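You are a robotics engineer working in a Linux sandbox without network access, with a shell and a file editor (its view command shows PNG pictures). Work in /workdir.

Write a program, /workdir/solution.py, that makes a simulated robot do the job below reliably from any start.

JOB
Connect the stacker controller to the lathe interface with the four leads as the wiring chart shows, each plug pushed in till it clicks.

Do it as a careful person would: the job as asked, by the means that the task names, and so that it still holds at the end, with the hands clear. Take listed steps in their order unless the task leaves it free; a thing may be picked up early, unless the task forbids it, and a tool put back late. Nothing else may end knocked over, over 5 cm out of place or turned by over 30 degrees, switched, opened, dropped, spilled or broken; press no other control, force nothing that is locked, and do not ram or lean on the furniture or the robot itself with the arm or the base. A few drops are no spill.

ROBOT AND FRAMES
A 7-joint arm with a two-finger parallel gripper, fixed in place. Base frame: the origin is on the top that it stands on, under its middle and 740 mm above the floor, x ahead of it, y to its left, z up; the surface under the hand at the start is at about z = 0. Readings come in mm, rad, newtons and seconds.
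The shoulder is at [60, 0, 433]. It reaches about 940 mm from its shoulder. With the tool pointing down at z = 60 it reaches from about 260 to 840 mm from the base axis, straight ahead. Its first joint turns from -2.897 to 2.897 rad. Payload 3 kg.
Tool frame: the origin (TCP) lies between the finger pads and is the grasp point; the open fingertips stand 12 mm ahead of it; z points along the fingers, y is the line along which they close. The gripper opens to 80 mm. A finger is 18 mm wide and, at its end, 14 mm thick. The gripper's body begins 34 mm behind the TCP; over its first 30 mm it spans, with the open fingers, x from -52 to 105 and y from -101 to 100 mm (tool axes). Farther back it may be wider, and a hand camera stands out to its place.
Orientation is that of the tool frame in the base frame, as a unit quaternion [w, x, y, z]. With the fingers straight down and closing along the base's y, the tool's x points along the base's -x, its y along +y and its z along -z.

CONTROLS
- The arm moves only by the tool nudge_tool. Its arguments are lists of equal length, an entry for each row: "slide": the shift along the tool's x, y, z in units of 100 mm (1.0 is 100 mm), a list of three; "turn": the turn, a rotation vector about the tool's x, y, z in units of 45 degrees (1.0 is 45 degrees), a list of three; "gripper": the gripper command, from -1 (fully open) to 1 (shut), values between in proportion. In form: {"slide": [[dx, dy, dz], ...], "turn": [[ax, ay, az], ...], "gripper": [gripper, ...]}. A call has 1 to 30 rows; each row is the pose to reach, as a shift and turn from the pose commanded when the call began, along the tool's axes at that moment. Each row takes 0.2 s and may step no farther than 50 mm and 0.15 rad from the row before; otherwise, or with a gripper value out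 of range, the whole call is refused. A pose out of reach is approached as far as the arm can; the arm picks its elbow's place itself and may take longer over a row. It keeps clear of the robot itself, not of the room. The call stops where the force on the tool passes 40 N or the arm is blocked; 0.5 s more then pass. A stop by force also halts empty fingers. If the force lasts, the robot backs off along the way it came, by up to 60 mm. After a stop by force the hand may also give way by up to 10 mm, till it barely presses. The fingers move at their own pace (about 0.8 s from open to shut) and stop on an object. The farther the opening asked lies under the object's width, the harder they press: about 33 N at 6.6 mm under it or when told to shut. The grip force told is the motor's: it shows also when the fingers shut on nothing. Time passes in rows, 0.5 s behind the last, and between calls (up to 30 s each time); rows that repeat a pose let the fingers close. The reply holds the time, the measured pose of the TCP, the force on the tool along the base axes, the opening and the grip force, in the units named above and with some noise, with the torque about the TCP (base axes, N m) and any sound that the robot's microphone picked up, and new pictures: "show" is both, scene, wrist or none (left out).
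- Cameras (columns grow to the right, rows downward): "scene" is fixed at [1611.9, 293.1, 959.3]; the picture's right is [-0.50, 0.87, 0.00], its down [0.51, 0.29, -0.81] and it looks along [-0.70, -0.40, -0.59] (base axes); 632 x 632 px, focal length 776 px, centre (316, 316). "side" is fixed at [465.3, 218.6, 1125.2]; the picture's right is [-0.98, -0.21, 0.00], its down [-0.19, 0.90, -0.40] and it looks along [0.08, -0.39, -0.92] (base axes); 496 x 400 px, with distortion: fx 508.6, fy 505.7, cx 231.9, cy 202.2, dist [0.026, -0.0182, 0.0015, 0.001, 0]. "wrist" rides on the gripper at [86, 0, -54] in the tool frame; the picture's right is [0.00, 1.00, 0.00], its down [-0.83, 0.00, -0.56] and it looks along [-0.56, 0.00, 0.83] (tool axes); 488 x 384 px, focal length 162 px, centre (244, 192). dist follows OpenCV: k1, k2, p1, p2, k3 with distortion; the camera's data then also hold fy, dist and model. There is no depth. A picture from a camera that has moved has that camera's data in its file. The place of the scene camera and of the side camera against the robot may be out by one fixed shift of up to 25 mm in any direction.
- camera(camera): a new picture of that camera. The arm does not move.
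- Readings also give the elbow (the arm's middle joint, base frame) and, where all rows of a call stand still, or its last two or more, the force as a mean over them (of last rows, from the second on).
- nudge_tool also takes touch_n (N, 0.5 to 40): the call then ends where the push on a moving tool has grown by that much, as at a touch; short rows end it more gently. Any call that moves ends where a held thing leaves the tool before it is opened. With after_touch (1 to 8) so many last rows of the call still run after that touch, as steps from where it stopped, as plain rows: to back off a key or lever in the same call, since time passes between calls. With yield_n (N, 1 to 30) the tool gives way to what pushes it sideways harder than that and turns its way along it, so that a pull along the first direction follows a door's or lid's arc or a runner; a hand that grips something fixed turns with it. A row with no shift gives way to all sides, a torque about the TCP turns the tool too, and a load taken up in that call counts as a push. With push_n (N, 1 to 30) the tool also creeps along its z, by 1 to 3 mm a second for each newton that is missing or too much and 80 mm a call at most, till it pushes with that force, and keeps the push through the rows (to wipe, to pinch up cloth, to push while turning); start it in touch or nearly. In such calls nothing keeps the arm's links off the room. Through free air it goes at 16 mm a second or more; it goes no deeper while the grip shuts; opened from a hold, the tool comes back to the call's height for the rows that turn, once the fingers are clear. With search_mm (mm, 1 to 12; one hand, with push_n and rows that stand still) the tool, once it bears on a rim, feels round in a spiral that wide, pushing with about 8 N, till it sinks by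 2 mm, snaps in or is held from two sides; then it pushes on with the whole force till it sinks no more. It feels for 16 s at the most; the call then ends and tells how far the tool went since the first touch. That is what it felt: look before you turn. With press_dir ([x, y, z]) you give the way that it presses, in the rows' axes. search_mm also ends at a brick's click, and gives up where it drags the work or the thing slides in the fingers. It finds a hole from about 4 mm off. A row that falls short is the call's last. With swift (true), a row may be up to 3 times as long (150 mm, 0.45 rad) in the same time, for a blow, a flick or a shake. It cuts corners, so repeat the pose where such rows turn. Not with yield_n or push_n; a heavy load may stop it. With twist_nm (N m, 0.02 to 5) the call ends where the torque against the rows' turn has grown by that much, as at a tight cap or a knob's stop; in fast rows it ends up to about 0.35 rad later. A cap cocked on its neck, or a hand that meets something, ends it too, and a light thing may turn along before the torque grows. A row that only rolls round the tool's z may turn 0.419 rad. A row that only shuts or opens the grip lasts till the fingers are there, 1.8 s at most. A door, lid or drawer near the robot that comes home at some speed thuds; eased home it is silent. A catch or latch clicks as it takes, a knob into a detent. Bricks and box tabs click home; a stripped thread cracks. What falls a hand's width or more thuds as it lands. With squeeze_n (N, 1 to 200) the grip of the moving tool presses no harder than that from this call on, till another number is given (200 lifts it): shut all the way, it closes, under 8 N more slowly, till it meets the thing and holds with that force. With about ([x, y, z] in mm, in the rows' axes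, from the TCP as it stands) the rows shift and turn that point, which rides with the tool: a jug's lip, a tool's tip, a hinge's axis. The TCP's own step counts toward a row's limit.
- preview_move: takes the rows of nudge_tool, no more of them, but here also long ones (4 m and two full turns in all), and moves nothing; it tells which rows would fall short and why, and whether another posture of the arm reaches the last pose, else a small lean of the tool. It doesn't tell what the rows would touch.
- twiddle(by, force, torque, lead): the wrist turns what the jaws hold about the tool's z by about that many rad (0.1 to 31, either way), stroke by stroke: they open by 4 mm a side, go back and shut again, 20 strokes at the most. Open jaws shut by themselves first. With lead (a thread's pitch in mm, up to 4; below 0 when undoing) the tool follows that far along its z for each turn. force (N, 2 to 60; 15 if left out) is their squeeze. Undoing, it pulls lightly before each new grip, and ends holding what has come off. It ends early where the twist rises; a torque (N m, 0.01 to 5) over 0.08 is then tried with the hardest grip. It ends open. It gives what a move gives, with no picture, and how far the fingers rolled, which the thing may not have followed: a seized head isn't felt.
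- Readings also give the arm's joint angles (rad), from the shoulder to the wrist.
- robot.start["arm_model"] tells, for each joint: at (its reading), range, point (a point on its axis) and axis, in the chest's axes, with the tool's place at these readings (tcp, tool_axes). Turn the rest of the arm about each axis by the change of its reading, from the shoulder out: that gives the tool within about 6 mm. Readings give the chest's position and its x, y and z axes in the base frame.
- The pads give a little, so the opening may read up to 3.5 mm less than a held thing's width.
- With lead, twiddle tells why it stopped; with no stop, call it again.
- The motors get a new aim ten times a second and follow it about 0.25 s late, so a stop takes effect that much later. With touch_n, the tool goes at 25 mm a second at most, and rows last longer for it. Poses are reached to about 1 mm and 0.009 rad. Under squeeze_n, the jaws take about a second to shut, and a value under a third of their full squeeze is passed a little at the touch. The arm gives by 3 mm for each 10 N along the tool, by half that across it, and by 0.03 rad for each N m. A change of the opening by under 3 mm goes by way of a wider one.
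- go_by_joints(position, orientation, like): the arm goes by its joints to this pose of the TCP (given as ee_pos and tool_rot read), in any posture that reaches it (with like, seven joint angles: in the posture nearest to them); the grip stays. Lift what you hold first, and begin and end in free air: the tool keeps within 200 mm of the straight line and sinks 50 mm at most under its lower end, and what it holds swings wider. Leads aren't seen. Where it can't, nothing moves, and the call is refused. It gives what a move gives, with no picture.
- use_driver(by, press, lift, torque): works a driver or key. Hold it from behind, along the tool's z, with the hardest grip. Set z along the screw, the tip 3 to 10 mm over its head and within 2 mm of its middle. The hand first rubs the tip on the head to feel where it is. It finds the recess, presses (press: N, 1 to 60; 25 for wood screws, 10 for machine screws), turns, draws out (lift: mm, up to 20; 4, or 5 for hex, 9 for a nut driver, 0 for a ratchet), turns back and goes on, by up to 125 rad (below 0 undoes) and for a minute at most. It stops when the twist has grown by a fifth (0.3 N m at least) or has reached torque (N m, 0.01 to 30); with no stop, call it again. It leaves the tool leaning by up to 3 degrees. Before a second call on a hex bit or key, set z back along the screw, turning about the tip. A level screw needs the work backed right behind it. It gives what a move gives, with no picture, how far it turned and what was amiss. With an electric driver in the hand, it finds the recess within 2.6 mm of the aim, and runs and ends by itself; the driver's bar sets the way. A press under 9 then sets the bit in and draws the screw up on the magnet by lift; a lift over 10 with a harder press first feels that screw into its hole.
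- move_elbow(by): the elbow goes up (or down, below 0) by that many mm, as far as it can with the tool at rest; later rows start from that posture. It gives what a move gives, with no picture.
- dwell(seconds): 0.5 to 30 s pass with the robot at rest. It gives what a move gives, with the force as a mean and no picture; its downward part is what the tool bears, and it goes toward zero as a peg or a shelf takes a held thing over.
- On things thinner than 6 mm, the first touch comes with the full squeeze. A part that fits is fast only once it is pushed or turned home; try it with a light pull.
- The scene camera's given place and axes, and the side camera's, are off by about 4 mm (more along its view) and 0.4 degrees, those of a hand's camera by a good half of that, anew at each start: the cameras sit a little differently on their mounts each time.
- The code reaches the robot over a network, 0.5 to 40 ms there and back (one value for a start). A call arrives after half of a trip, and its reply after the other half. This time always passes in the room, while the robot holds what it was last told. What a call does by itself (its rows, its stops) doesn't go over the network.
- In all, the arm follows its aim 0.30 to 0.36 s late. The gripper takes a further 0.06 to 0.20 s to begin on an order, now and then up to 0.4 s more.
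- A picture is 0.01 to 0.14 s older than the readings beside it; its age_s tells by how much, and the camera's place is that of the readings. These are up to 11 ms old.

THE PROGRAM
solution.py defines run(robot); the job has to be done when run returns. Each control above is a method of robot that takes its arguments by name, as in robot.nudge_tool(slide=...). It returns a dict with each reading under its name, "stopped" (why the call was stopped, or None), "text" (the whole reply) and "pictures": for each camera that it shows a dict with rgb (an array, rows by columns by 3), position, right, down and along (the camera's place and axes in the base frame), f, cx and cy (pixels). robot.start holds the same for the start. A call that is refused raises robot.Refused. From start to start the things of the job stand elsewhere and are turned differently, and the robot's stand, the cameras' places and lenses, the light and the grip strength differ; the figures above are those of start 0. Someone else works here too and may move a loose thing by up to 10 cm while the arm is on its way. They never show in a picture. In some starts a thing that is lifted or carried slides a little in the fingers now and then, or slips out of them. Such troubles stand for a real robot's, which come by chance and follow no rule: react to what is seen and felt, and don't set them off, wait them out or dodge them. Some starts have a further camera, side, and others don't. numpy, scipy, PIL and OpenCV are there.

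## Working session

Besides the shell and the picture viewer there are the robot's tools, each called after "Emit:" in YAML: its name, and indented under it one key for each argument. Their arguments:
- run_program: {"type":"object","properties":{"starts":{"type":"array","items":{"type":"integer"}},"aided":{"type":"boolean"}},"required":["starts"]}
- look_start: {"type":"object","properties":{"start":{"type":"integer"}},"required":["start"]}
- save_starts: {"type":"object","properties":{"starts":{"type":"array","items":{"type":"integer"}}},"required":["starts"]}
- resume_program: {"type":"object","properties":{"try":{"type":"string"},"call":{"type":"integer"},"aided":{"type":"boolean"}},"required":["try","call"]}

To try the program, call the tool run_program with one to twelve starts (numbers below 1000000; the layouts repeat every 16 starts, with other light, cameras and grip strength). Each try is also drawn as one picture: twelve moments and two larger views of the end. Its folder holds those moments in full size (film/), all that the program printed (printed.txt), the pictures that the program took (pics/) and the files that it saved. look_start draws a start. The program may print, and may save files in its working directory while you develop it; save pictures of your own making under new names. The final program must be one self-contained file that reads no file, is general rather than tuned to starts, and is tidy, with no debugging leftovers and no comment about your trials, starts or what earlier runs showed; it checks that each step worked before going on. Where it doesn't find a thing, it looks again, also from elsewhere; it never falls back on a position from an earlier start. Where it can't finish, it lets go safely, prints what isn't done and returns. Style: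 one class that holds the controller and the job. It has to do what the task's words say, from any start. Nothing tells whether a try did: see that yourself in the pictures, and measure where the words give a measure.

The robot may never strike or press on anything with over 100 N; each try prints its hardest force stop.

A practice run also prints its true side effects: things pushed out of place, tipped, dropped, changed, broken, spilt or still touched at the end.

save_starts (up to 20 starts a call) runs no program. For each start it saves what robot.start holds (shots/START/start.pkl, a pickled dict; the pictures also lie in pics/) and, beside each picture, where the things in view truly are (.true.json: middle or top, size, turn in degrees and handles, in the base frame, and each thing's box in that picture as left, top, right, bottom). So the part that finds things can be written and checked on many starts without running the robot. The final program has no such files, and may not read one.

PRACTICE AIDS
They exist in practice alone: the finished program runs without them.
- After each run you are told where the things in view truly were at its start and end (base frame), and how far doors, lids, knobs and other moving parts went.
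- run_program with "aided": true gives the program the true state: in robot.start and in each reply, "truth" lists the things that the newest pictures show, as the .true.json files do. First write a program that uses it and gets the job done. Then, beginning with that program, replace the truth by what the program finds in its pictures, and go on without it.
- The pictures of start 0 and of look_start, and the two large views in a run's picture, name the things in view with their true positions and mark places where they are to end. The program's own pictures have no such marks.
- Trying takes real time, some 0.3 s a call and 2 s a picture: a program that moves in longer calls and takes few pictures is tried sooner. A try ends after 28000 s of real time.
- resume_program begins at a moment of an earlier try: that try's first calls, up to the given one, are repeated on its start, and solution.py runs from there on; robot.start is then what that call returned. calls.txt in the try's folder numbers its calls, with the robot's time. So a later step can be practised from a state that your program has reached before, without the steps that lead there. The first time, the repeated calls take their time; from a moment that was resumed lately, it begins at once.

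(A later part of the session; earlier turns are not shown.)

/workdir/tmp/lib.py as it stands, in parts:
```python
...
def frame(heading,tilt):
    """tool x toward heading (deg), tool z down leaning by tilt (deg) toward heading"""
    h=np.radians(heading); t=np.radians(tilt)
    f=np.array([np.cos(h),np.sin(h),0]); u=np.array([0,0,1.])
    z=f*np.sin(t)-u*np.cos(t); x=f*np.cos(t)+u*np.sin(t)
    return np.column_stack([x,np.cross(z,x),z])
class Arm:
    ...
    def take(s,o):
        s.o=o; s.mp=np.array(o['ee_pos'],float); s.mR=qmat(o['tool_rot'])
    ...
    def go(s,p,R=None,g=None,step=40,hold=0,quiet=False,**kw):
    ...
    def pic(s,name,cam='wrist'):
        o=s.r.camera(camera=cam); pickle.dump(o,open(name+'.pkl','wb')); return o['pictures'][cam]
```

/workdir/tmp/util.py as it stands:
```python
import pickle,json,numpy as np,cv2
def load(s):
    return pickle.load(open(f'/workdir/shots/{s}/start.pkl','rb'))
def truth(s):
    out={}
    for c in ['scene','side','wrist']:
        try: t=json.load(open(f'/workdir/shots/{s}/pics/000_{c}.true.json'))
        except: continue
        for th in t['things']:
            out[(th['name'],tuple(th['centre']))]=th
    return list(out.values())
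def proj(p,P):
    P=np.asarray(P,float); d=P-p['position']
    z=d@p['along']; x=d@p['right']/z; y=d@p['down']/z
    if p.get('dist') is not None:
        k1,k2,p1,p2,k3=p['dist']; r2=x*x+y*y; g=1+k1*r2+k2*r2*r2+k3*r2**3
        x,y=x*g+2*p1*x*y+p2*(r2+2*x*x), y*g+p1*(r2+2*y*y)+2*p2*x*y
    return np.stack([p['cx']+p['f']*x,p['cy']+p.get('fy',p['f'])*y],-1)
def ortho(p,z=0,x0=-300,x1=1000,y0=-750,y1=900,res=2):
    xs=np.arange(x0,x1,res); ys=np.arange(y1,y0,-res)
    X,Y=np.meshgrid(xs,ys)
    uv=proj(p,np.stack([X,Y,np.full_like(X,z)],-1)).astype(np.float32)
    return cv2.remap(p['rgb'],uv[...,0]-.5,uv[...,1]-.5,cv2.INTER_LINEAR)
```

Emit:
run_program:
  starts: [0]
  aided: true

```text
start 0: the program ran to its end; ended at 14 s after 17 calls; force stops 0; side effects: none; picture: runs/002_start0/film.png
truly, at the start (base frame, mm): yellow lead middle [552.0, -181.0, 3.0]; yellow plug middle [830.0, -125.0, 7.0], turned -86.0 degrees; yellow plug middle [271.0, -225.0, 7.0], turned -80.0 degrees; blue lead middle [540.0, -150.0, 5.0]; blue plug middle [818.0, -208.0, 7.0], turned -95.0 degrees; blue plug middle [260.0, -97.0, 7.0], turned -96.0 degrees; red lead middle [399.0, -288.0, 3.0]; red plug middle [682.0, -309.0, 7.0], turned -93.0 degrees; red plug middle [115.0, -266.0, 7.0], turned -93.0 degrees; green lead middle [432.0, -138.0, 3.0]; green plug middle [712.0, -127.0, 7.0], turned -95.0 degrees; green plug middle [151.0, -136.0, 7.0], turned -101.0 degrees
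truly, at the end (base frame, mm): yellow lead middle [552.0, -181.0, 3.0]; yellow plug middle [830.0, -125.0, 7.0], turned -86.0 degrees; yellow plug middle [271.0, -225.0, 7.0], turned -80.0 degrees; blue lead middle [540.0, -150.0, 5.0]; blue plug middle [818.0, -208.0, 7.0], turned -95.0 degrees; blue plug middle [260.0, -97.0, 7.0], turned -96.0 degrees; red lead middle [399.0, -288.0, 3.0]; red plug middle [682.0, -309.0, 7.0], turned -93.0 degrees; red plug middle [115.0, -266.0, 7.0], turned -93.0 degrees; green lead middle [432.0, -138.0, 3.0]; green plug middle [712.0, -127.0, 7.0], turned -95.0 degrees; green plug middle [151.0, -136.0, 7.0], turned -101.0 degrees
 0.143]  | STOP None
go [ 310 -230  150] -> t: 11.3 | ee_pos: [309.4, -230.6, 148.9] | tool_rot: [0.182, 0.684, -0.683, 0.183] | ft_force: [0.8, 0.2, 0.0] | torque: [-0.04, 0.0, 0.0] | opening: 79.8 | grip_force: 0.1 | joint angles: [-0.257, 0.206, -0.464, 2.749, -1.998, 0.33, -0.304]  | STOP None
go [ 300 -225   60] -> t: 14.1 | ee_pos: [300.4, -224.9, 60.0] | tool_rot: [-0.172, -0.086, 0.981, -0.015] | ft_force: [-0.1, 0.6, 0.3] | torque: [0.0, 0.0, 0.01] | opening: 79.8 | grip_force: 0.0 | joint angles: [-0.539, 0.522, -0.185, 2.632, -0.684, 0.279, -0.201]  | STOP None
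10.841365814208984
{'stopped': None, 'text': 'every row is in reach', 'every row is in reach': '', 'truth': [{'name': 'yellow lead', 'centre': [552.0, -181.0, 3.0], 'corners': [[296.0, -220.0, 7.0], [804.0, -127.0, 7.0], [804.0, -127.0, 7.0], [296.0, -220.0, 7.0]], 'top_z': 7.0}, {'name': 'yellow plug', 'centre': [830.0, -125.0, 7.0], 'size': [14.0, 14.0, 53.0], 'yaw': -86.0, 'tilt': 90, 'foot_top_z': [0.0, 14.0]}, {'name': 'yellow plug', 'centre': [271.0, -225.0, 7.0], 'size': [14.0, 14.0, 53.0], 'yaw': -80.0, 'tilt': 90, 'foot_top_z': [0.0, 14.0]}, {'name': 'blue lead', 'centre': [540.0, -150.0, 5.0], 'corners': [[793.0, -205.0, 7.0], [793.0, -205.0, 7.0], [286.0, -100.0, 7.0], [286.0, -100.0, 7.0]], 'top_z': 8.0}, {'name': 'blue plug', 'centre': [818.0, -208.0, 7.0], 'size': [14.0, 14.0, 53.0], 'yaw': -95.0, 'tilt': 90, 'foot_top_z': [0.0, 14.0]}, {'name': 'blue plug', 'centre': [260.0, -97.0, 7.0], 'size': [14.0, 14.0, 53.0], 'yaw': -96.0, 'tilt': 90, 'foot_top_z': [0.0, 14.0]}, {'name': 'red lead', 'centre': [399.0, -288.0, 3.0], 'corners': [[657.0, -307.0, 7.0], [657.0, -307.0, 7.0], [140.0, -268.0, 7.0], [140.0, -268.0, 7.0]], 'top_z': 7.0}, {'name': 'red plug', 'centre': [682.0, -309.0, 7.0], 'size': [14.0, 14.0, 53.0], 'yaw': -93.0, 'tilt': 90, 'foot_top_z': [0.0, 14.0]}, {'name': 'red plug', 'centre': [115.0, -266.0, 7.0], 'size': [14.0, 14.0, 53.0], 'yaw': -93.0, 'tilt': 90, 'foot_top_z': [0.0, 14.0]}, {'name': 'green lead', 'centre': [432.0, -138.0, 3.0], 'corners': [[176.0, -140.0, 7.0], [687.0, -125.0, 7.0], [687.0, -125.0, 7.0], [176.0, -140.0, 7.0]], 'top_z': 7.0}, {'name': 'green plug', 'centre': [712.0, -127.0, 7.0], 'size': [14.0, 14.0, 53.0], 'yaw': -95.0, 'tilt': 90, 'foot_top_z': [0.0, 14.0]}, {'name': 'green plug', 'centre': [151.0, -136.0, 7.0], 'size':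 [14.0, 14.0, 53.0], 'yaw': -101.0, 'tilt': 90, 'foot_top_z': [0.0, 14.0]}], 'pictures': {}}
['Refused', 'start']
```

```bash
cd /workdir; ls runs/002_start0 runs/002_start0/*/; cat runs/002_start0/calls.txt; cut -c1-330 runs/002_start0/printed.txt | head -12; cat > tmp/mont.py <<'E'
import sys,cv2,numpy as np
out=sys.argv[1]; k=float(sys.argv[2]); cols=int(sys.argv[3]); fs=sys.argv[4:]
ims=[]
for f in fs:
    crop=None
    if '@' in f: f,c=f.split('@'); crop=list(map(int,c.split(',')))
    im=cv2.imread(f)
    if crop: im=im[crop[1]:crop[3],crop[0]:crop[2]]
    im=cv2.resize(im,None,fx=k,fy=k,interpolation=cv2.INTER_CUBIC if k>1 else cv2.INTER_AREA)
    cv2.putText(im,f.split('/')[-1],(3,14),0,.5,(0,255,255),1); ims.append(im)
h=max(i.shape[0] for i in ims); w=max(i.shape[1] for i in ims)
rows=-(-len(ims)//cols); c=np.zeros((rows*h,cols*w,3),np.uint8)
for n,i in enumerate(ims): c[n//cols*h:n//cols*h+i.shape[0],n%cols*w:n%cols*w+i.shape[1]]=i
cv2.imwrite(out,c)
E
python3 tmp/mont.py tmp/m.png 2 2 runs/002_start0/pics/*wrist.png
```

```text
runs/002_start0:
a0.pkl
a1.pkl
a2.pkl
a3.pkl
a4.pkl
a5.pkl
calls.txt
film
film.png
pics
printed.txt
s3.pkl
s5.pkl
solution.py
t5.pkl

runs/002_start0/film/:
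00_0s.png
01_0s.png
02_7s.png
03_7s.png
04_8s.png
05_8s.png
06_14s.png
07_14s.png
08_14s.png
09_14s.png
10_14s.png
11_14s.png

runs/002_start0/pics/:
000_scene.json
000_scene.png
000_side.json
000_side.png
000_wrist.json
000_wrist.png
002_wrist.json
002_wrist.png
004_wrist.json
004_wrist.png
007_wrist.json
007_wrist.png
009_wrist.json
009_wrist.png
010_scene.json
010_scene.png
012_wrist.json
012_wrist.png
016_wrist.json
016_wrist.png
017_scene.json
017_scene.png
018_side.json
018_side.png
1 1.7 s nudge_tool
2 1.7 s camera
3 4.9 s nudge_tool
4 4.9 s camera
5 6.6 s nudge_tool
6 6.6 s camera
7 8.2 s nudge_tool
8 8.2 s camera
9 8.2 s camera
10 10.0 s nudge_tool
11 10.0 s camera
12 11.3 s nudge_tool
13 14.1 s nudge_tool
14 14.1 s camera
15 14.2 s camera
16 14.2 s camera
17 14.2 s preview_move
go [ 450 -200  250] -> t: 1.7 | ee_pos: [450.7, -198.5, 249.5] | tool_rot: [-0.001, 0.001, 1.0, -0.001] | ft_force: [1.0, 0.4, 0.2] | torque: [0.02, 0.04, -0.04] | opening: 79.8 | grip_force: 0.0 | joint angles: [-0.681, 0.014, 0.209, 2.604, -0.01, 0.525, -0.461]  | STOP None
1.1422619819641113
go [ 450 -200  250] -> t: 4.9 | ee_pos: [450.1, -200.0, 250.6] | tool_rot: [0.0, -0.707, 0.707, 0.0] | ft_force: [-0.1, 0.8, 0.2] | torque: [0.01, 0.0, 0.01] | opening: 79.8 | grip_force: 0.1 | joint angles: [-0.667, 0.01, 0.192, 2.602, -0.005, 0.529, -2.04]  | STOP None
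go [ 420 -200  100] -> t: 6.6 | ee_pos: [420.5, -200.6, 99.9] | tool_rot: [0.182, 0.684, -0.682, 0.185] | ft_force: [-0.6, -0.3, 0.6] | torque: [-0.02, -0.03, 0.0] | opening: 79.8 | grip_force: 0.1 | joint angles: [-0.209, 0.469, -0.255, 2.489, -1.669, 0.36, -0.365]  | STOP None
go [ 550 -230   60] -> t: 8.2 | ee_pos: [550.1, -229.7, 60.4] | tool_rot: [0.183, 0.684, -0.682, 0.183] | ft_force: [0.2, 0.6, -0.2] | torque: [0.03, 0.01, 0.02] | opening: 79.8 | grip_force: 0.0 | joint angles: [-0.262, 0.74, -0.145, 2.091, -1.29, 0.405, -0.707]  | STOP None
go [ 310 -230   60] -> t: 10.0 | ee_pos: [309.2, -229.9, 59.8] | tool_rot: [0.181, 0.684, -0.682, 0.185] | ft_force: [0.3, -0.3, -0.2] | torque: [0.0, -0.03, 0.0] | opening: 79.8 | grip_force: 0.0 | joint angles: [-0.361, 0.555, -0.271, 2.567, -2.295, 0.389, 0.143]  | STOP None
go [ 310 -230  150] -> t: 11.3 | ee_pos: [309.4, -230.6, 148.9] | tool_rot: [0.182, 0.684, -0.683, 0.183] | ft_force: [0.8, 0.2, 0.0] | torque: [-0.04, 0.0, 0.0] | opening: 79.8 | grip_force: 0.1 | joint angles: [-0.257, 0.206, -0.464, 2.749, -1.998, 0.33, -0.304]  | STOP None
go [ 300 -225   60] -> t: 14.1 | ee_pos: [300.4, -224.9, 60.0] | tool_rot: [-0.172, -0.086, 0.981, -0.015] | ft_force: [-0.1, 0.6, 0.3] | torque: [0.0, 0.0, 0.01] | opening: 79.8 | grip_force: 0.0 | joint angles: [-0.539, 0.522, -0.185, 2.632, -0.684, 0.279, -0.201]  | STOP None
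10.841365814208984
{'stopped': None, 'text': 'every row is in reach', 'every row is in reach': '', 'truth': [{'name': 'yellow lead', 'centre': [552.0, -181.0, 3.0], 'corners': [[296.0, -220.0, 7.0], [804.0, -127.0, 7.0], [804.0, -127.0, 7.0], [296.0, -220.0, 7.0]], 'top_z': 7.0}, {'name': 'yellow plug', 'centre': [830.0, -125.0, 7.0], 'size': [14.
['Refused', 'start']
```

View /workdir/tmp/m.png

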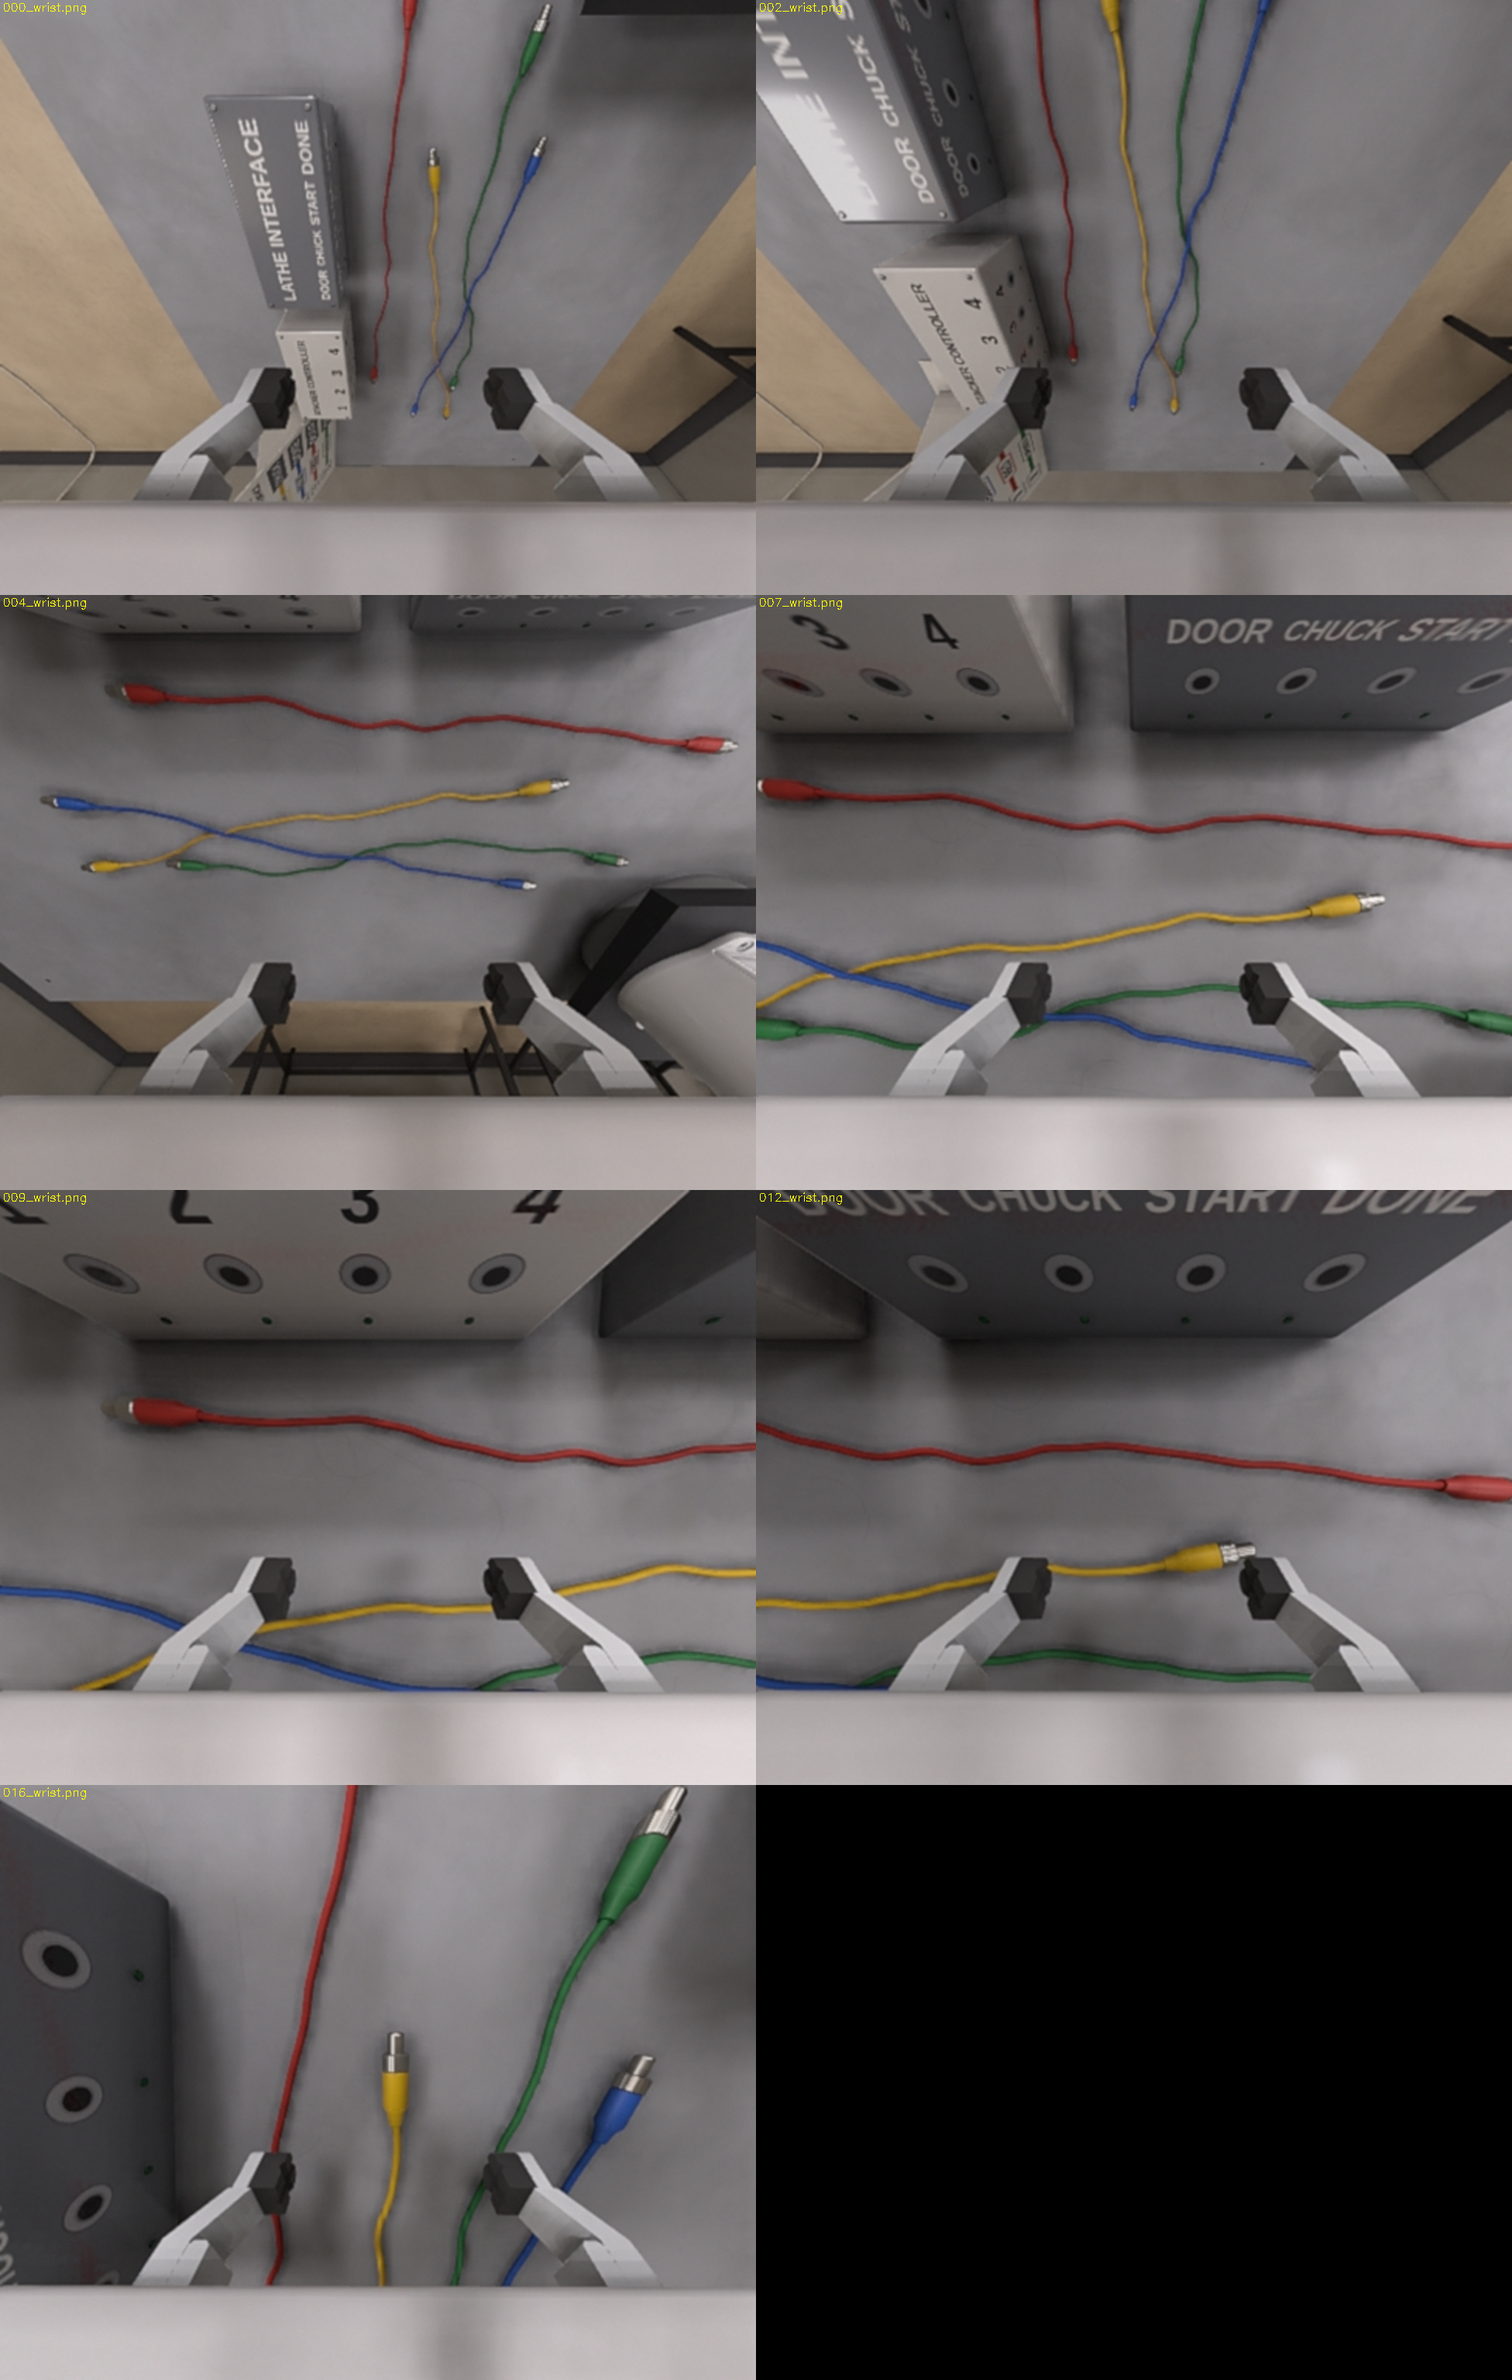

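```bash
cd /workdir; cat >> tmp/util.py <<'E'
def pk(f,c='wrist'): return pickle.load(open(f,'rb'))['pictures'][c]
def plane(p,o,ex,ey,w,h,res):
    xs=(np.arange(int(w/res))+.5)*res; ys=(np.arange(int(h/res))+.5)*res
    X,Y=np.meshgrid(xs,ys)
    P=np.asarray(o,float)+X[...,None]*np.asarray(ex,float)+Y[...,None]*np.asarray(ey,float)
    uv=proj(p,P).astype(np.float32)
    return cv2.remap(p['rgb'],uv[...,0]-.5,uv[...,1]-.5,cv2.INTER_CUBIC)
def ray(p,u,v):
    d=p['along']+p['right']*(u-p['cx'])/p['f']+p['down']*(v-p['cy'])/p['f']; return d/np.linalg.norm(d)
def tri(obs):
    A=np.zeros((3,3)); b=np.zeros(3)
    for p,u,v in obs:
        d=ray(p,u,v); M=np.eye(3)-np.outer(d,d); A+=M; b+=M@p['position']
    return np.linalg.solve(A,b)
E
python3 -c "
import sys; sys.path.insert(0,'tmp')
from util import *
r='runs/002_start0/'
a2,a3,a4,a5=[pk(r+f'a{i}.pkl') for i in (2,3,4,5)]
k=976/765/2
print(tri([(a2,(990-765)*k,(690-602)*k),(a3,503*k,(1288-1204)*k)]))
print(tri([(a2,(895-765)*k,(690-602)*k),(a3,369*k,(1290-1204)*k)]))
print(tri([(a2,(1216-765)*k,(690-602)*k),(a4,(950-765)*k,(1289-1204)*k)]))
print(tri([(a2,(1312-765)*k,(690-602)*k),(a4,(1081-765)*k,(1288-1204)*k)]))
print(tri([(a5,62*k,(1983-1806)*k),(a4,(1351-765)*k,(1287-1204)*k)]))
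th=np.radians(190); f=np.array([np.cos(th),np.sin(th),0]); l=np.array([-f[1],f[0],0])
a=plane(a5,np.array([271,-225,7])-50*f+15*l,f,-l,100,30,.1)
th=np.radians(169); f=np.array([np.cos(th),np.sin(th),0]); l=np.array([-f[1],f[0],0])
b=plane(a5,np.array([151,-136,7])-50*f+15*l,f,-l,100,30,.1)
m=np.vstack([a,b]).copy()
for i in range(0,1000,50): cv2.line(m,(i,290),(i,310),(255,0,255),1)
s=pk(r+'s3.pkl','scene')['rgb'][170:400,200:450]; s2=pk(r+'s5.pkl','scene')['rgb'][100:330,290:540]
s=np.hstack([cv2.resize(x,None,fx=2,fy=2,interpolation=cv2.INTER_CUBIC) for x in (s,s2)])
cv2.imwrite('tmp/m.png',np.vstack([m,s])[:,:,::-1])
"
```

```text
[ 505.26743106 -350.17833568   48.54969146]
[ 556.12061224 -349.92706898   48.13315231]
[ 385.03137218 -350.00730613   48.08929074]
[ 334.77981344 -349.42769357   49.35104402]
[ 238.07399026 -345.44769747   51.36751139]
```

View /workdir/tmp/m.png

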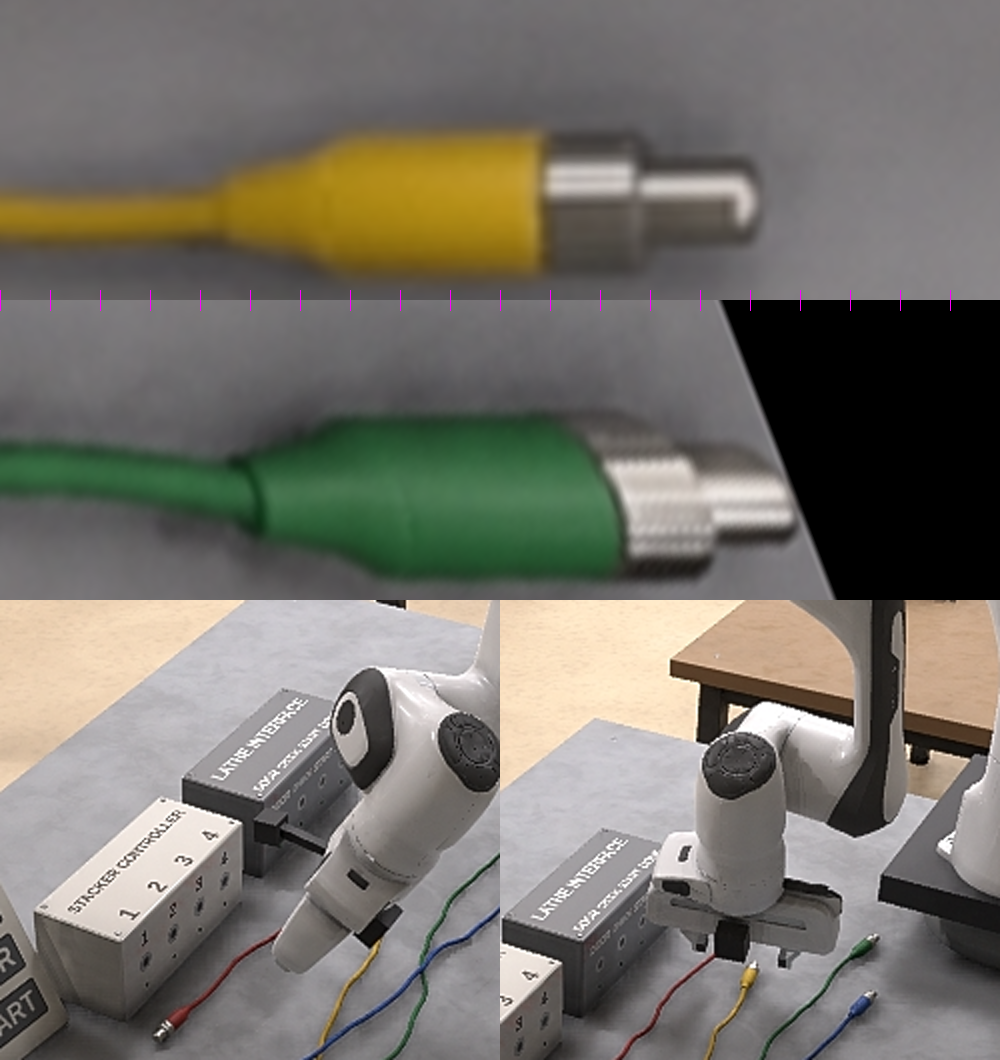

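```bash
cd /workdir; cat tmp/lib.py > solution.py; cat >> solution.py <<'E'
import time
def run(robot):
    a=Arm(robot)
    t=time.time()
    th=20
    h=190; R=frame(h,th); f=np.array([np.cos(np.radians(h)),np.sin(np.radians(h)),0])
    c=np.array([271,-225,7.])-6*f
    a.go(c+[0,0,70],R,g=.2)
    a.pic('a0')
    a.go(c+[0,0,20],R,hold=2)
    a.go(c+[0,0,0],R,touch_n=4,step=3)
    z=a.mp[2]
    a.go([c[0],c[1],z+1.5],R,hold=2)
    a.pic('a1')
    a.go(a.p,g=1,hold=3)
    a.pic('a2')
    dz=a.mp[2]-7
    a.go(a.p+[0,0,70])
    a.pic('a3')
    R=frame(-90,th)
    a.go([340,-350+33+30,50+dz],R,hold=3)
    a.pic('a4');a.pic('s4','scene')
    a.go([340,-350+33+4,50+dz],R,hold=3)
    a.pic('a5')
    o=a.go([340,-350+33-14,50+dz],R,touch_n=5,step=2)
    a.pic('a6')
    d=(a.R.T@np.array([0,-1,0.])).tolist()
    o=robot.nudge_tool(slide=[[0,0,0]]*10,turn=[[0,0,0]]*10,gripper=[1]*10,push_n=20,search_mm=5,press_dir=d)
    print(o['text']); print({k:v for k,v in o.items() if k not in('truth','text')})
    a.take(o); a.p=a.mp.copy()
    a.pic('a7')
    a.go(a.p,g=.3,hold=3)
    a.go(a.p+[0,20,60])
    a.pic('a8');a.pic('s8','scene')
    print(time.time()-t)
E
```

```text
(no output)
```

Emit:
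run_program:
  starts: [0]

```text
start 0: the program ran to its end; ended at 28 s after 23 calls; force stops 0; side effects: none; picture: runs/003_start0/film.png
truly, at the start (base frame, mm): yellow lead middle [552.0, -181.0, 3.0]; yellow plug middle [830.0, -125.0, 7.0], turned -86.0 degrees; yellow plug middle [271.0, -225.0, 7.0], turned -80.0 degrees; blue lead middle [540.0, -150.0, 5.0]; blue plug middle [818.0, -208.0, 7.0], turned -95.0 degrees; blue plug middle [260.0, -97.0, 7.0], turned -96.0 degrees; red lead middle [399.0, -288.0, 3.0]; red plug middle [682.0, -309.0, 7.0], turned -93.0 degrees; red plug middle [115.0, -266.0, 7.0], turned -93.0 degrees; green lead middle [432.0, -138.0, 3.0]; green plug middle [712.0, -127.0, 7.0], turned -95.0 degrees; green plug middle [151.0, -136.0, 7.0], turned -101.0 degrees
truly, at the end (base frame, mm): yellow lead middle [542.0, -187.0, 14.0]; yellow plug middle [816.0, -128.0, 7.0], turned -81.0 degrees; yellow plug middle [340.0, -333.0, 51.0], turned -83.0 degrees; blue lead middle [540.0, -149.0, 5.0]; blue plug middle [818.0, -208.0, 7.0], turned -93.0 degrees; blue plug middle [260.0, -97.0, 7.0], turned -96.0 degrees; red lead middle [399.0, -288.0, 3.0]; red plug middle [682.0, -309.0, 7.0], turned -93.0 degrees; red plug middle [115.0, -266.0, 7.0], turned -93.0 degrees; green lead middle [432.0, -138.0, 3.0]; green plug middle [712.0, -127.0, 7.0], turned -95.0 degrees; green plug middle [151.0, -136.0, 7.0], turned -101.0 degrees
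rip_force: 33.0
joint angles: [-0.693, 0.646, -0.222, 2.297, -2.1, 0.112, -0.33]
elbow: [243.4, -178.6, 636.2]
joints allow a turn about the tool's z of: [2.793, -4.189]
chest position: [0.1, -0.0, 433.1]
chest axes: [[1.0, 0.0, 0.0], [0.0, 1.0, 0.0], [0.0, 0.0, 1.0]]
stopped in row 8: the force on the tool changed by as much as was asked; the commanded pose now lies on the row's line, as far along as the tool got
t: 24.5
ee_pos: [340.0, -327.6, 59.6]
tool_rot: [0.118, 0.698, -0.697, 0.109]
ft_force: [0.2, -4.1, -1.6]
mean force: [-0.42, 7.74, -0.73]
torque: [-0.03, -0.04, -0.01]
opening: 12.8
grip_force: 33.4
joint angles: [-0.653, 0.66, -0.281, 2.286, -2.005, 0.054, -0.428]
elbow: [251.6, -173.5, 635.0]
joints allow a turn about the tool's z of: [2.793, -4.189]
the tool went since the first touch: [-0.1, -4.0, 0.7]
chest position: [0.1, -0.1, 433.1]
chest axes: [[1.0, -0.0001, 0.0], [0.0001, 1.0, 0.0], [0.0, 0.0, 1.0]]
stopped in row 10: it sank and bears again, or is held from two sides; the commanded pose is now the measured one
{'stopped': 'stopped in row 10: it sank and bears again, or is held from two sides; the commanded pose is now the measured one', 't': 24.5, 'ee_pos': [340.0, -327.6, 59.6], 'tool_rot': [0.118, 0.698, -0.697, 0.109], 'ft_force': [0.2, -4.1, -1.6], 'mean force': [-0.42, 7.74, -0.73], 'torque': [-0.03, -0.04, -0.01], 'opening': 12.8, 'grip_force': 33.4, 'joint angles': [-0.653, 0.66, -0.281, 2.286, -2.005, 0.054, -0.428], 'elbow': [251.6, -173.5, 635.0], "joints allow a turn about the tool's z of": [2.793, -4.189], 'the tool went since the first touch': [-0.1, -4.0, 0.7], 'chest position': [0.1, -0.1, 433.1], 'chest axes': [[1.0, -0.0001, 0.0], [0.0001, 1.0, 0.0], [0.0, 0.0, 1.0]], 'stopped in row 10': 'it sank and bears again, or is held from two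 sides; the commanded pose is now the measured one', 'pictures': {}}
go [ 340.  -327.6   59.6] -> t: 26.7 | ee_pos: [340.0, -327.5, 59.6] | tool_rot: [0.119, 0.698, -0.698, 0.108] | ft_force: [0.2, 0.3, 0.4] | mean force: [0.01, -0.24, -0.03] | torque: [0.01, -0.01, 0.01] | opening: 27.9 | grip_force: 0.1 | joint angles: [-0.654, 0.66, -0.281, 2.286, -2.005, 0.056, -0.428]  | STOP None
go [ 340.  -307.6  119.6] -> t: 27.8 | ee_pos: [340.7, -306.2, 120.0] | tool_rot: [0.118, 0.698, -0.697, 0.109] | ft_force: [-0.2, -0.7, -0.4] | torque: [-0.02, 0.0, 0.02] | opening: 27.9 | grip_force: 0.1 | joint angles: [-0.449, 0.461, -0.475, 2.489, -1.662, 0.016, -0.768]  | STOP None
21.764665603637695
```

```bash
cd /workdir; cat > tmp/short.py <<'E'
import sys,re
for l in open(sys.argv[1]):
    if re.match(r'(joint|elbow|chest|torque|tool_rot|grip_force|\{)',l): continue
    l=re.sub(r'\| (joint angles|torque|grip_force)[^|]*','',l)
    print(l.rstrip()[:260])
E
python3 tmp/short.py runs/003_start0/printed.txt | head -40; python3 tmp/mont.py tmp/m.png 2 3 $(for f in runs/003_start0/pics/*wrist.png; do echo $f@130,70,370,330; done | tail -9)
```

```text
go [ 276.9 -224.    77. ] -> t: 2.1 | ee_pos: [276.9, -222.5, 76.9] | tool_rot: [-0.174, -0.087, 0.981, -0.015] | ft_force: [0.5, 0.8, -0.9] | opening: 31.6 | STOP None
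go [ 276.9 -224.    27. ] -> t: 3.5 | ee_pos: [277.0, -222.7, 26.8] | tool_rot: [-0.173, -0.087, 0.981, -0.015] | ft_force: [-0.1, 0.1, 0.7] | mean force: [0.27, -0.41, -0.21] | opening: 31.6 | STOP None
go [ 276.9 -224.     7. ] -> t: 5.5 | ee_pos: [277.3, -224.0, 14.6] | tool_rot: [-0.172, -0.086, 0.981, -0.015] | ft_force: [-0.3, 0.6, 0.7] | opening: 31.6 | STOP stopped in row 7: the force on the tool changed by as much as was asked; the commanded pose now 
FULL t: 5.5
ee_pos: [277.3, -224.0, 14.6]
ft_force: [-0.3, 0.6, 0.7]
opening: 31.6
stopped in row 7: the force on the tool changed by as much as was asked; the commanded pose now lies on the row's line, as far along as the tool got
go [ 276.9 -224.    16.1] -> t: 6.7 | ee_pos: [276.5, -224.3, 15.9] | tool_rot: [-0.172, -0.086, 0.981, -0.015] | ft_force: [-0.4, -0.7, -0.6] | mean force: [-0.28, -0.14, -0.05] | opening: 31.6 | STOP None
go [ 276.9 -224.    16.1] -> t: 8.5 | ee_pos: [276.5, -224.3, 15.9] | tool_rot: [-0.173, -0.086, 0.981, -0.015] | ft_force: [0.1, 0.0, 0.4] | mean force: [-0.07, -0.08, 0.3] | opening: 12.8 | STOP None
go [ 276.9 -224.    86.1] -> t: 9.6 | ee_pos: [276.6, -224.5, 85.1] | tool_rot: [-0.173, -0.086, 0.981, -0.015] | ft_force: [0.3, 0.6, -0.7] | opening: 12.8 | STOP None
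go [ 340.  -287.    58.9] -> t: 13.1 | ee_pos: [340.5, -287.0, 58.5] | tool_rot: [-0.124, -0.694, 0.698, -0.123] | ft_force: [0.6, 0.0, -0.8] | mean force: [-0.02, 0.07, -0.23] | opening: 12.9 | STOP None
go [ 340.  -313.    58.9] -> t: 14.5 | ee_pos: [340.1, -312.8, 58.5] | tool_rot: [-0.124, -0.694, 0.698, -0.123] | ft_force: [1.0, -0.7, -0.1] | mean force: [0.32, -0.3, -0.23] | opening: 12.8 | STOP None
go [ 340.  -331.    58.9] -> t: 16.6 | ee_pos: [340.3, -323.4, 58.7] | tool_rot: [-0.124, -0.694, 0.698, -0.124] | ft_force: [-0.4, 0.3, -0.4] | opening: 12.8 | STOP stopped in row 8: the force on the tool changed by as much as was asked; the commanded pose no
FULL t: 16.6
ee_pos: [340.3, -323.4, 58.7]
ft_force: [-0.4, 0.3, -0.4]
opening: 12.8
stopped in row 8: the force on the tool changed by as much as was asked; the commanded pose now lies on the row's line, as far along as the tool got
t: 24.5
ee_pos: [340.0, -327.6, 59.6]
ft_force: [0.2, -4.1, -1.6]
mean force: [-0.42, 7.74, -0.73]
opening: 12.8
the tool went since the first touch: [-0.1, -4.0, 0.7]
stopped in row 10: it sank and bears again, or is held from two sides; the commanded pose is now the measured one
go [ 340.  -327.6   59.6] -> t: 26.7 | ee_pos: [340.0, -327.5, 59.6] | tool_rot: [0.119, 0.698, -0.698, 0.108] | ft_force: [0.2, 0.3, 0.4] | mean force: [0.01, -0.24, -0.03] | opening: 27.9 | STOP None
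go [ 340.  -307.6  119.6] -> t: 27.8 | ee_pos: [340.7, -306.2, 120.0] | tool_rot: [0.118, 0.698, -0.697, 0.109] | ft_force: [-0.2, -0.7, -0.4] | opening: 27.9 | STOP None
21.764665603637695
```

View /workdir/tmp/m.png

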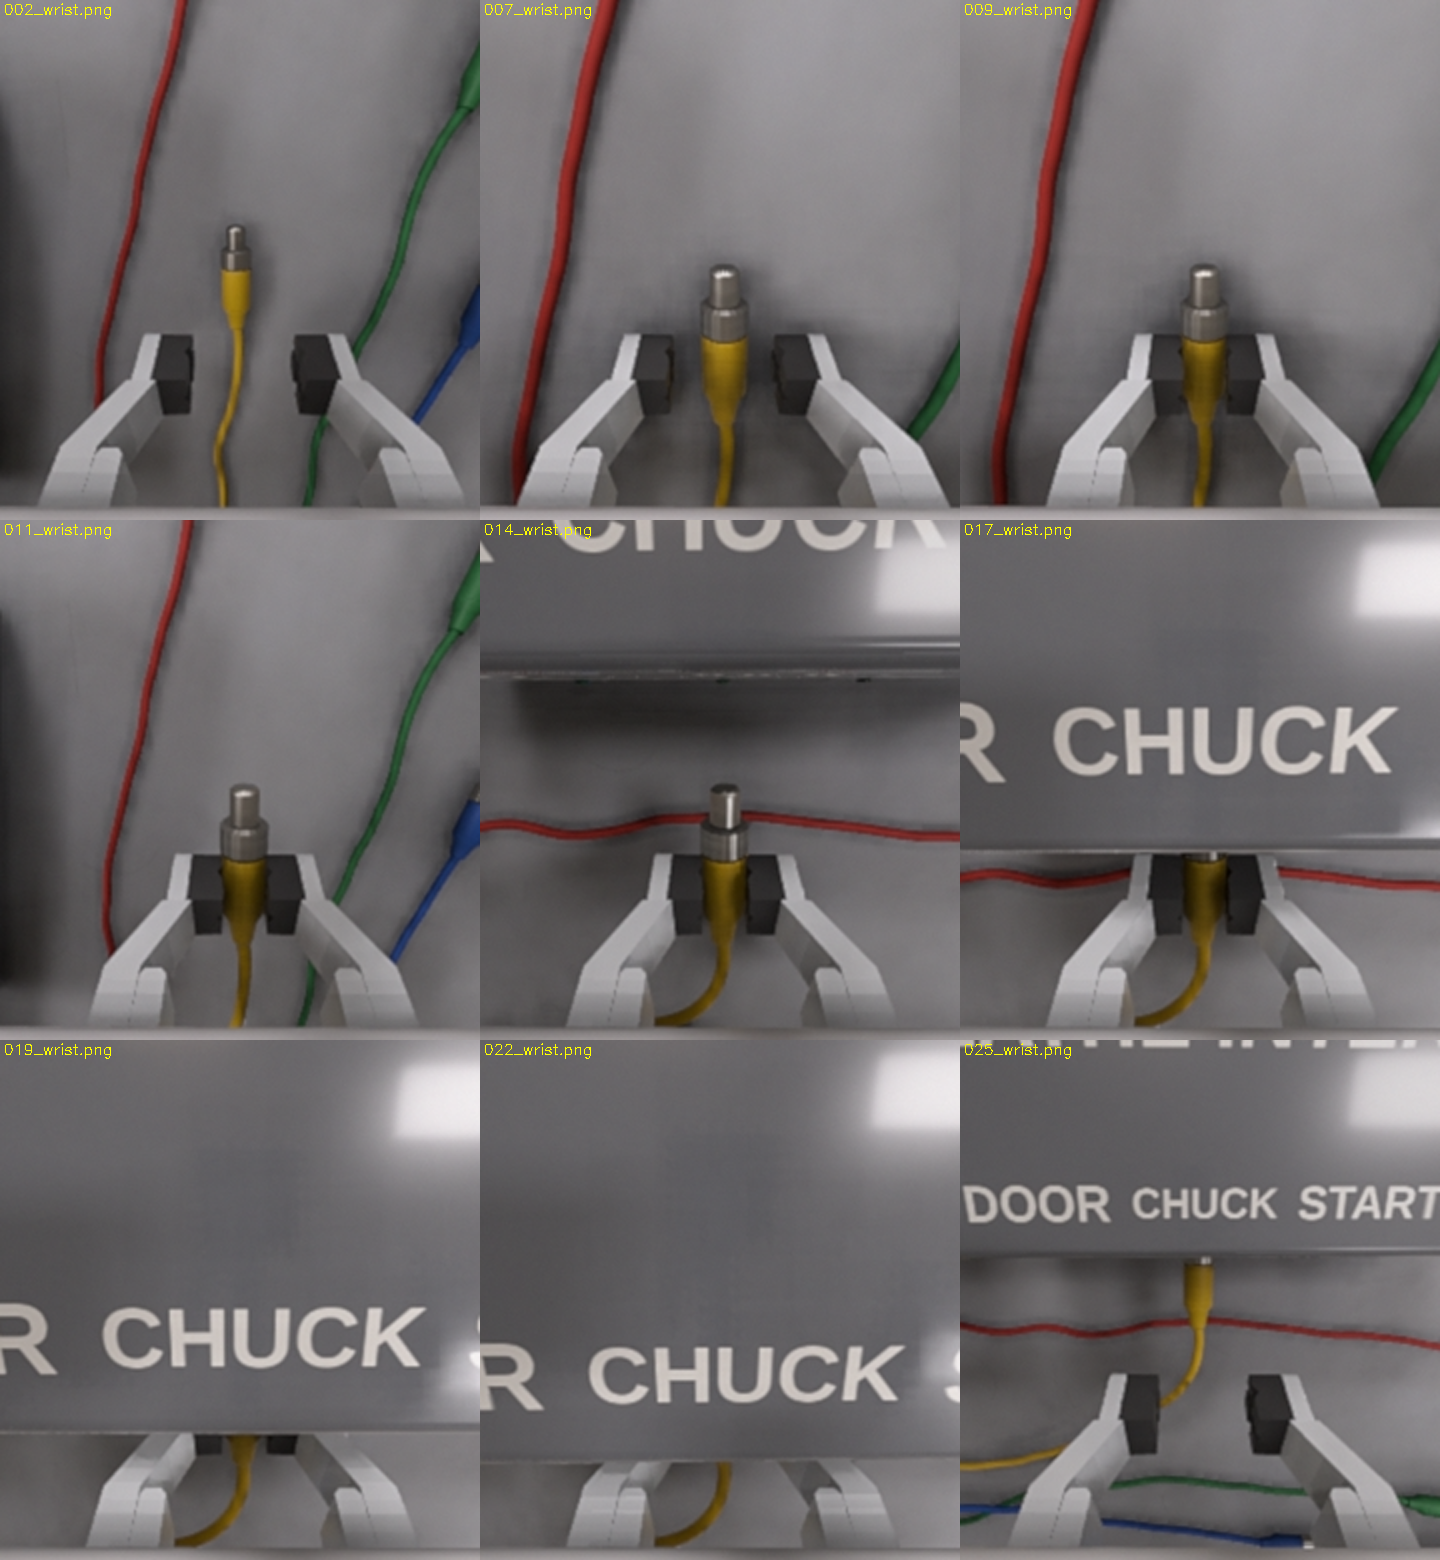

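```bash
cd /workdir; grep -i -c -E "click|sound|hear" runs/003_start0/printed.txt; cat runs/003_start0/calls.txt | tr '\n' ';'; cat tmp/lib.py > solution.py; cat >> solution.py <<'E'
import time
def run(robot):
    a=Arm(robot)
    a.g=1
    p=a.p.copy()
    for i in range(1,23):
        o=a.go(p+[0,-i,0],hold=3,quiet=True)
        print(i,o['ee_pos'],o['mean force'],o['torque'],o['stopped'],[k for k in o if k not in robot.start])
        if 'click' in o['text']: print(o['text'])
        if o['mean force'][1]>28: break
    for j in range(i,i-8,-1):
        o=a.go(p+[0,-j,0],hold=3,quiet=True)
        print(j,o['ee_pos'],o['mean force'],o['torque'],o['stopped'],[k for k in o if k not in robot.start])
        if o['mean force'][1]<-3: break
    a.go(a.p,g=.3,hold=3)
    a.go(a.p+[0,20,60])
    a.go([365,-230,60],frame(-90,30))
    a.pic('a8');a.pic('s8','scene')
E
```

```text
0
1 2.1 s nudge_tool;2 2.1 s camera;3 3.5 s nudge_tool;4 5.5 s nudge_tool;5 6.7 s nudge_tool;6 6.7 s camera;7 8.5 s nudge_tool;8 8.6 s camera;9 9.6 s nudge_tool;10 9.6 s camera;11 13.1 s nudge_tool;12 13.1 s camera;13 13.1 s camera;14 14.5 s nudge_tool;15 14.5 s camera;16 16.6 s nudge_tool;17 16.6 s camera;18 24.5 s nudge_tool;19 24.5 s camera;20 26.7 s nudge_tool;21 27.8 s nudge_tool;22 27.8 s camera;23 27.8 s camera;
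```

Emit:
resume_program:
  try: "003_start0"
  call: 14

```text
start 0: the program ran to its end; ended at 62 s after 35 calls; force stops 0; side effects: none; picture: runs/004_start0/film.png
truly, at the start (base frame, mm): yellow lead middle [552.0, -181.0, 3.0]; yellow plug middle [830.0, -125.0, 7.0], turned -86.0 degrees; yellow plug middle [271.0, -225.0, 7.0], turned -80.0 degrees; blue lead middle [540.0, -150.0, 5.0]; blue plug middle [818.0, -208.0, 7.0], turned -95.0 degrees; blue plug middle [260.0, -97.0, 7.0], turned -96.0 degrees; red lead middle [399.0, -288.0, 3.0]; red plug middle [682.0, -309.0, 7.0], turned -93.0 degrees; red plug middle [115.0, -266.0, 7.0], turned -93.0 degrees; green lead middle [432.0, -138.0, 3.0]; green plug middle [712.0, -127.0, 7.0], turned -95.0 degrees; green plug middle [151.0, -136.0, 7.0], turned -101.0 degrees
truly, at the end (base frame, mm): yellow lead middle [542.0, -188.0, 13.0]; yellow plug middle [816.0, -128.0, 7.0], turned -81.0 degrees; yellow plug middle [340.0, -335.0, 50.0], turned 179.0 degrees; blue lead middle [540.0, -149.0, 5.0]; blue plug middle [818.0, -208.0, 7.0], turned -93.0 degrees; blue plug middle [260.0, -97.0, 7.0], turned -96.0 degrees; red lead middle [399.0, -288.0, 3.0]; red plug middle [682.0, -309.0, 7.0], turned -93.0 degrees; red plug middle [115.0, -266.0, 7.0], turned -93.0 degrees; green lead middle [432.0, -138.0, 3.0]; green plug middle [712.0, -127.0, 7.0], turned -95.0 degrees; green plug middle [151.0, -136.0, 7.0], turned -101.0 degrees
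[340.1, -320.6, 58.8] [1.02, 3.19, -0.38] [0.01, -0.01, 0.05] None []
10 [340.0, -320.9, 58.7] [0.83, 3.97, -0.29] [0.04, 0.01, 0.0] None []
11 [340.1, -322.4, 58.8] [-0.43, 3.47, -0.08] [-0.01, -0.02, -0.01] None []
12 [340.1, -322.6, 58.8] [0.59, 3.96, 0.11] [-0.01, 0.01, 0.05] None []
13 [340.2, -323.1, 58.8] [-0.52, 5.84, 0.41] [0.04, 0.03, -0.04] None []
14 [340.1, -323.6, 58.9] [-0.39, 6.91, 0.79] [0.03, 0.0, -0.02] None []
15 [340.1, -323.9, 58.9] [-0.26, 8.75, 1.19] [0.06, -0.01, -0.02] None []
16 [340.0, -324.0, 58.9] [0.07, 8.8, 0.86] [0.04, 0.01, 0.02] None []
17 [340.0, -324.6, 58.8] [-1.32, 10.3, 1.49] [0.06, 0.01, -0.08] None []
18 [340.1, -325.2, 59.0] [-0.11, 12.17, -0.63] [0.13, 0.03, -0.01] None []
19 [340.0, -327.3, 58.7] [0.5, 9.24, 0.91] [0.07, -0.02, -0.01] None []
20 [340.1, -327.7, 58.7] [-0.06, 9.18, -1.08] [0.05, -0.02, -0.01] None ['heard']
21 [340.1, -328.6, 58.7] [-0.44, 9.13, 1.32] [0.05, -0.01, -0.03] None []
22 [340.0, -329.0, 58.8] [1.71, 10.42, -0.8] [0.08, -0.02, 0.03] None []
22 [340.0, -329.1, 58.8] [1.87, 10.1, -0.99] [0.06, -0.01, 0.03] None []
21 [340.0, -329.0, 58.7] [1.09, 8.65, 0.58] [0.05, -0.02, 0.02] None []
20 [340.1, -329.0, 58.7] [0.68, 5.08, -2.19] [0.05, 0.0, 0.04] None []
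19 [340.0, -329.0, 58.7] [2.02, 3.65, -1.98] [0.07, 0.01, 0.03] None []
18 [340.0, -329.0, 58.6] [2.89, 2.28, -0.46] [0.02, 0.02, 0.04] None []
17 [340.0, -329.0, 58.6] [0.73, 0.64, -0.09] [0.0, -0.02, -0.02] None []
16 [340.0, -329.0, 58.5] [1.68, -2.22, -0.64] [-0.02, 0.0, 0.02] None []
15 [340.0, -329.0, 58.5] [1.1, -5.05, -0.73] [-0.02, 0.0, 0.05] None []
go [ 340.2 -327.6   58.4] -> t: 59.7 | ee_pos: [340.0, -329.0, 58.5] | tool_rot: [-0.125, -0.694, 0.698, -0.124] | ft_force: [-0.5, -0.3, -0.4] | mean force: [0.06, -0.08, 0.07] | torque: [0.04, -0.03, 0.01] | opening: 28.1 | grip_force: 0.0 | joint angles: [-0.698, 0.653, -0.227, 2.285, -2.098, 0.105, -0.339]  | STOP None
go [ 340.2 -307.6  118.4] -> t: 60.7 | ee_pos: [339.6, -306.2, 118.7] | tool_rot: [-0.124, -0.694, 0.698, -0.124] | ft_force: [0.5, 0.1, -0.2] | torque: [-0.01, 0.01, 0.03] | opening: 28.1 | grip_force: 0.2 | joint angles: [-0.52, 0.452, -0.396, 2.468, -1.836, 0.061, -0.593]  | STOP None
go [ 365 -230   60] -> t: 62.0 | ee_pos: [364.1, -229.8, 61.4] | tool_rot: [0.184, 0.685, -0.68, 0.185] | ft_force: [-0.3, -0.9, -0.7] | torque: [-0.01, 0.02, -0.01] | opening: 28.1 | grip_force: 0.0 | joint angles: [-0.438, 0.562, -0.15, 2.485, -2.047, 0.41, -0.105]  | STOP None
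```

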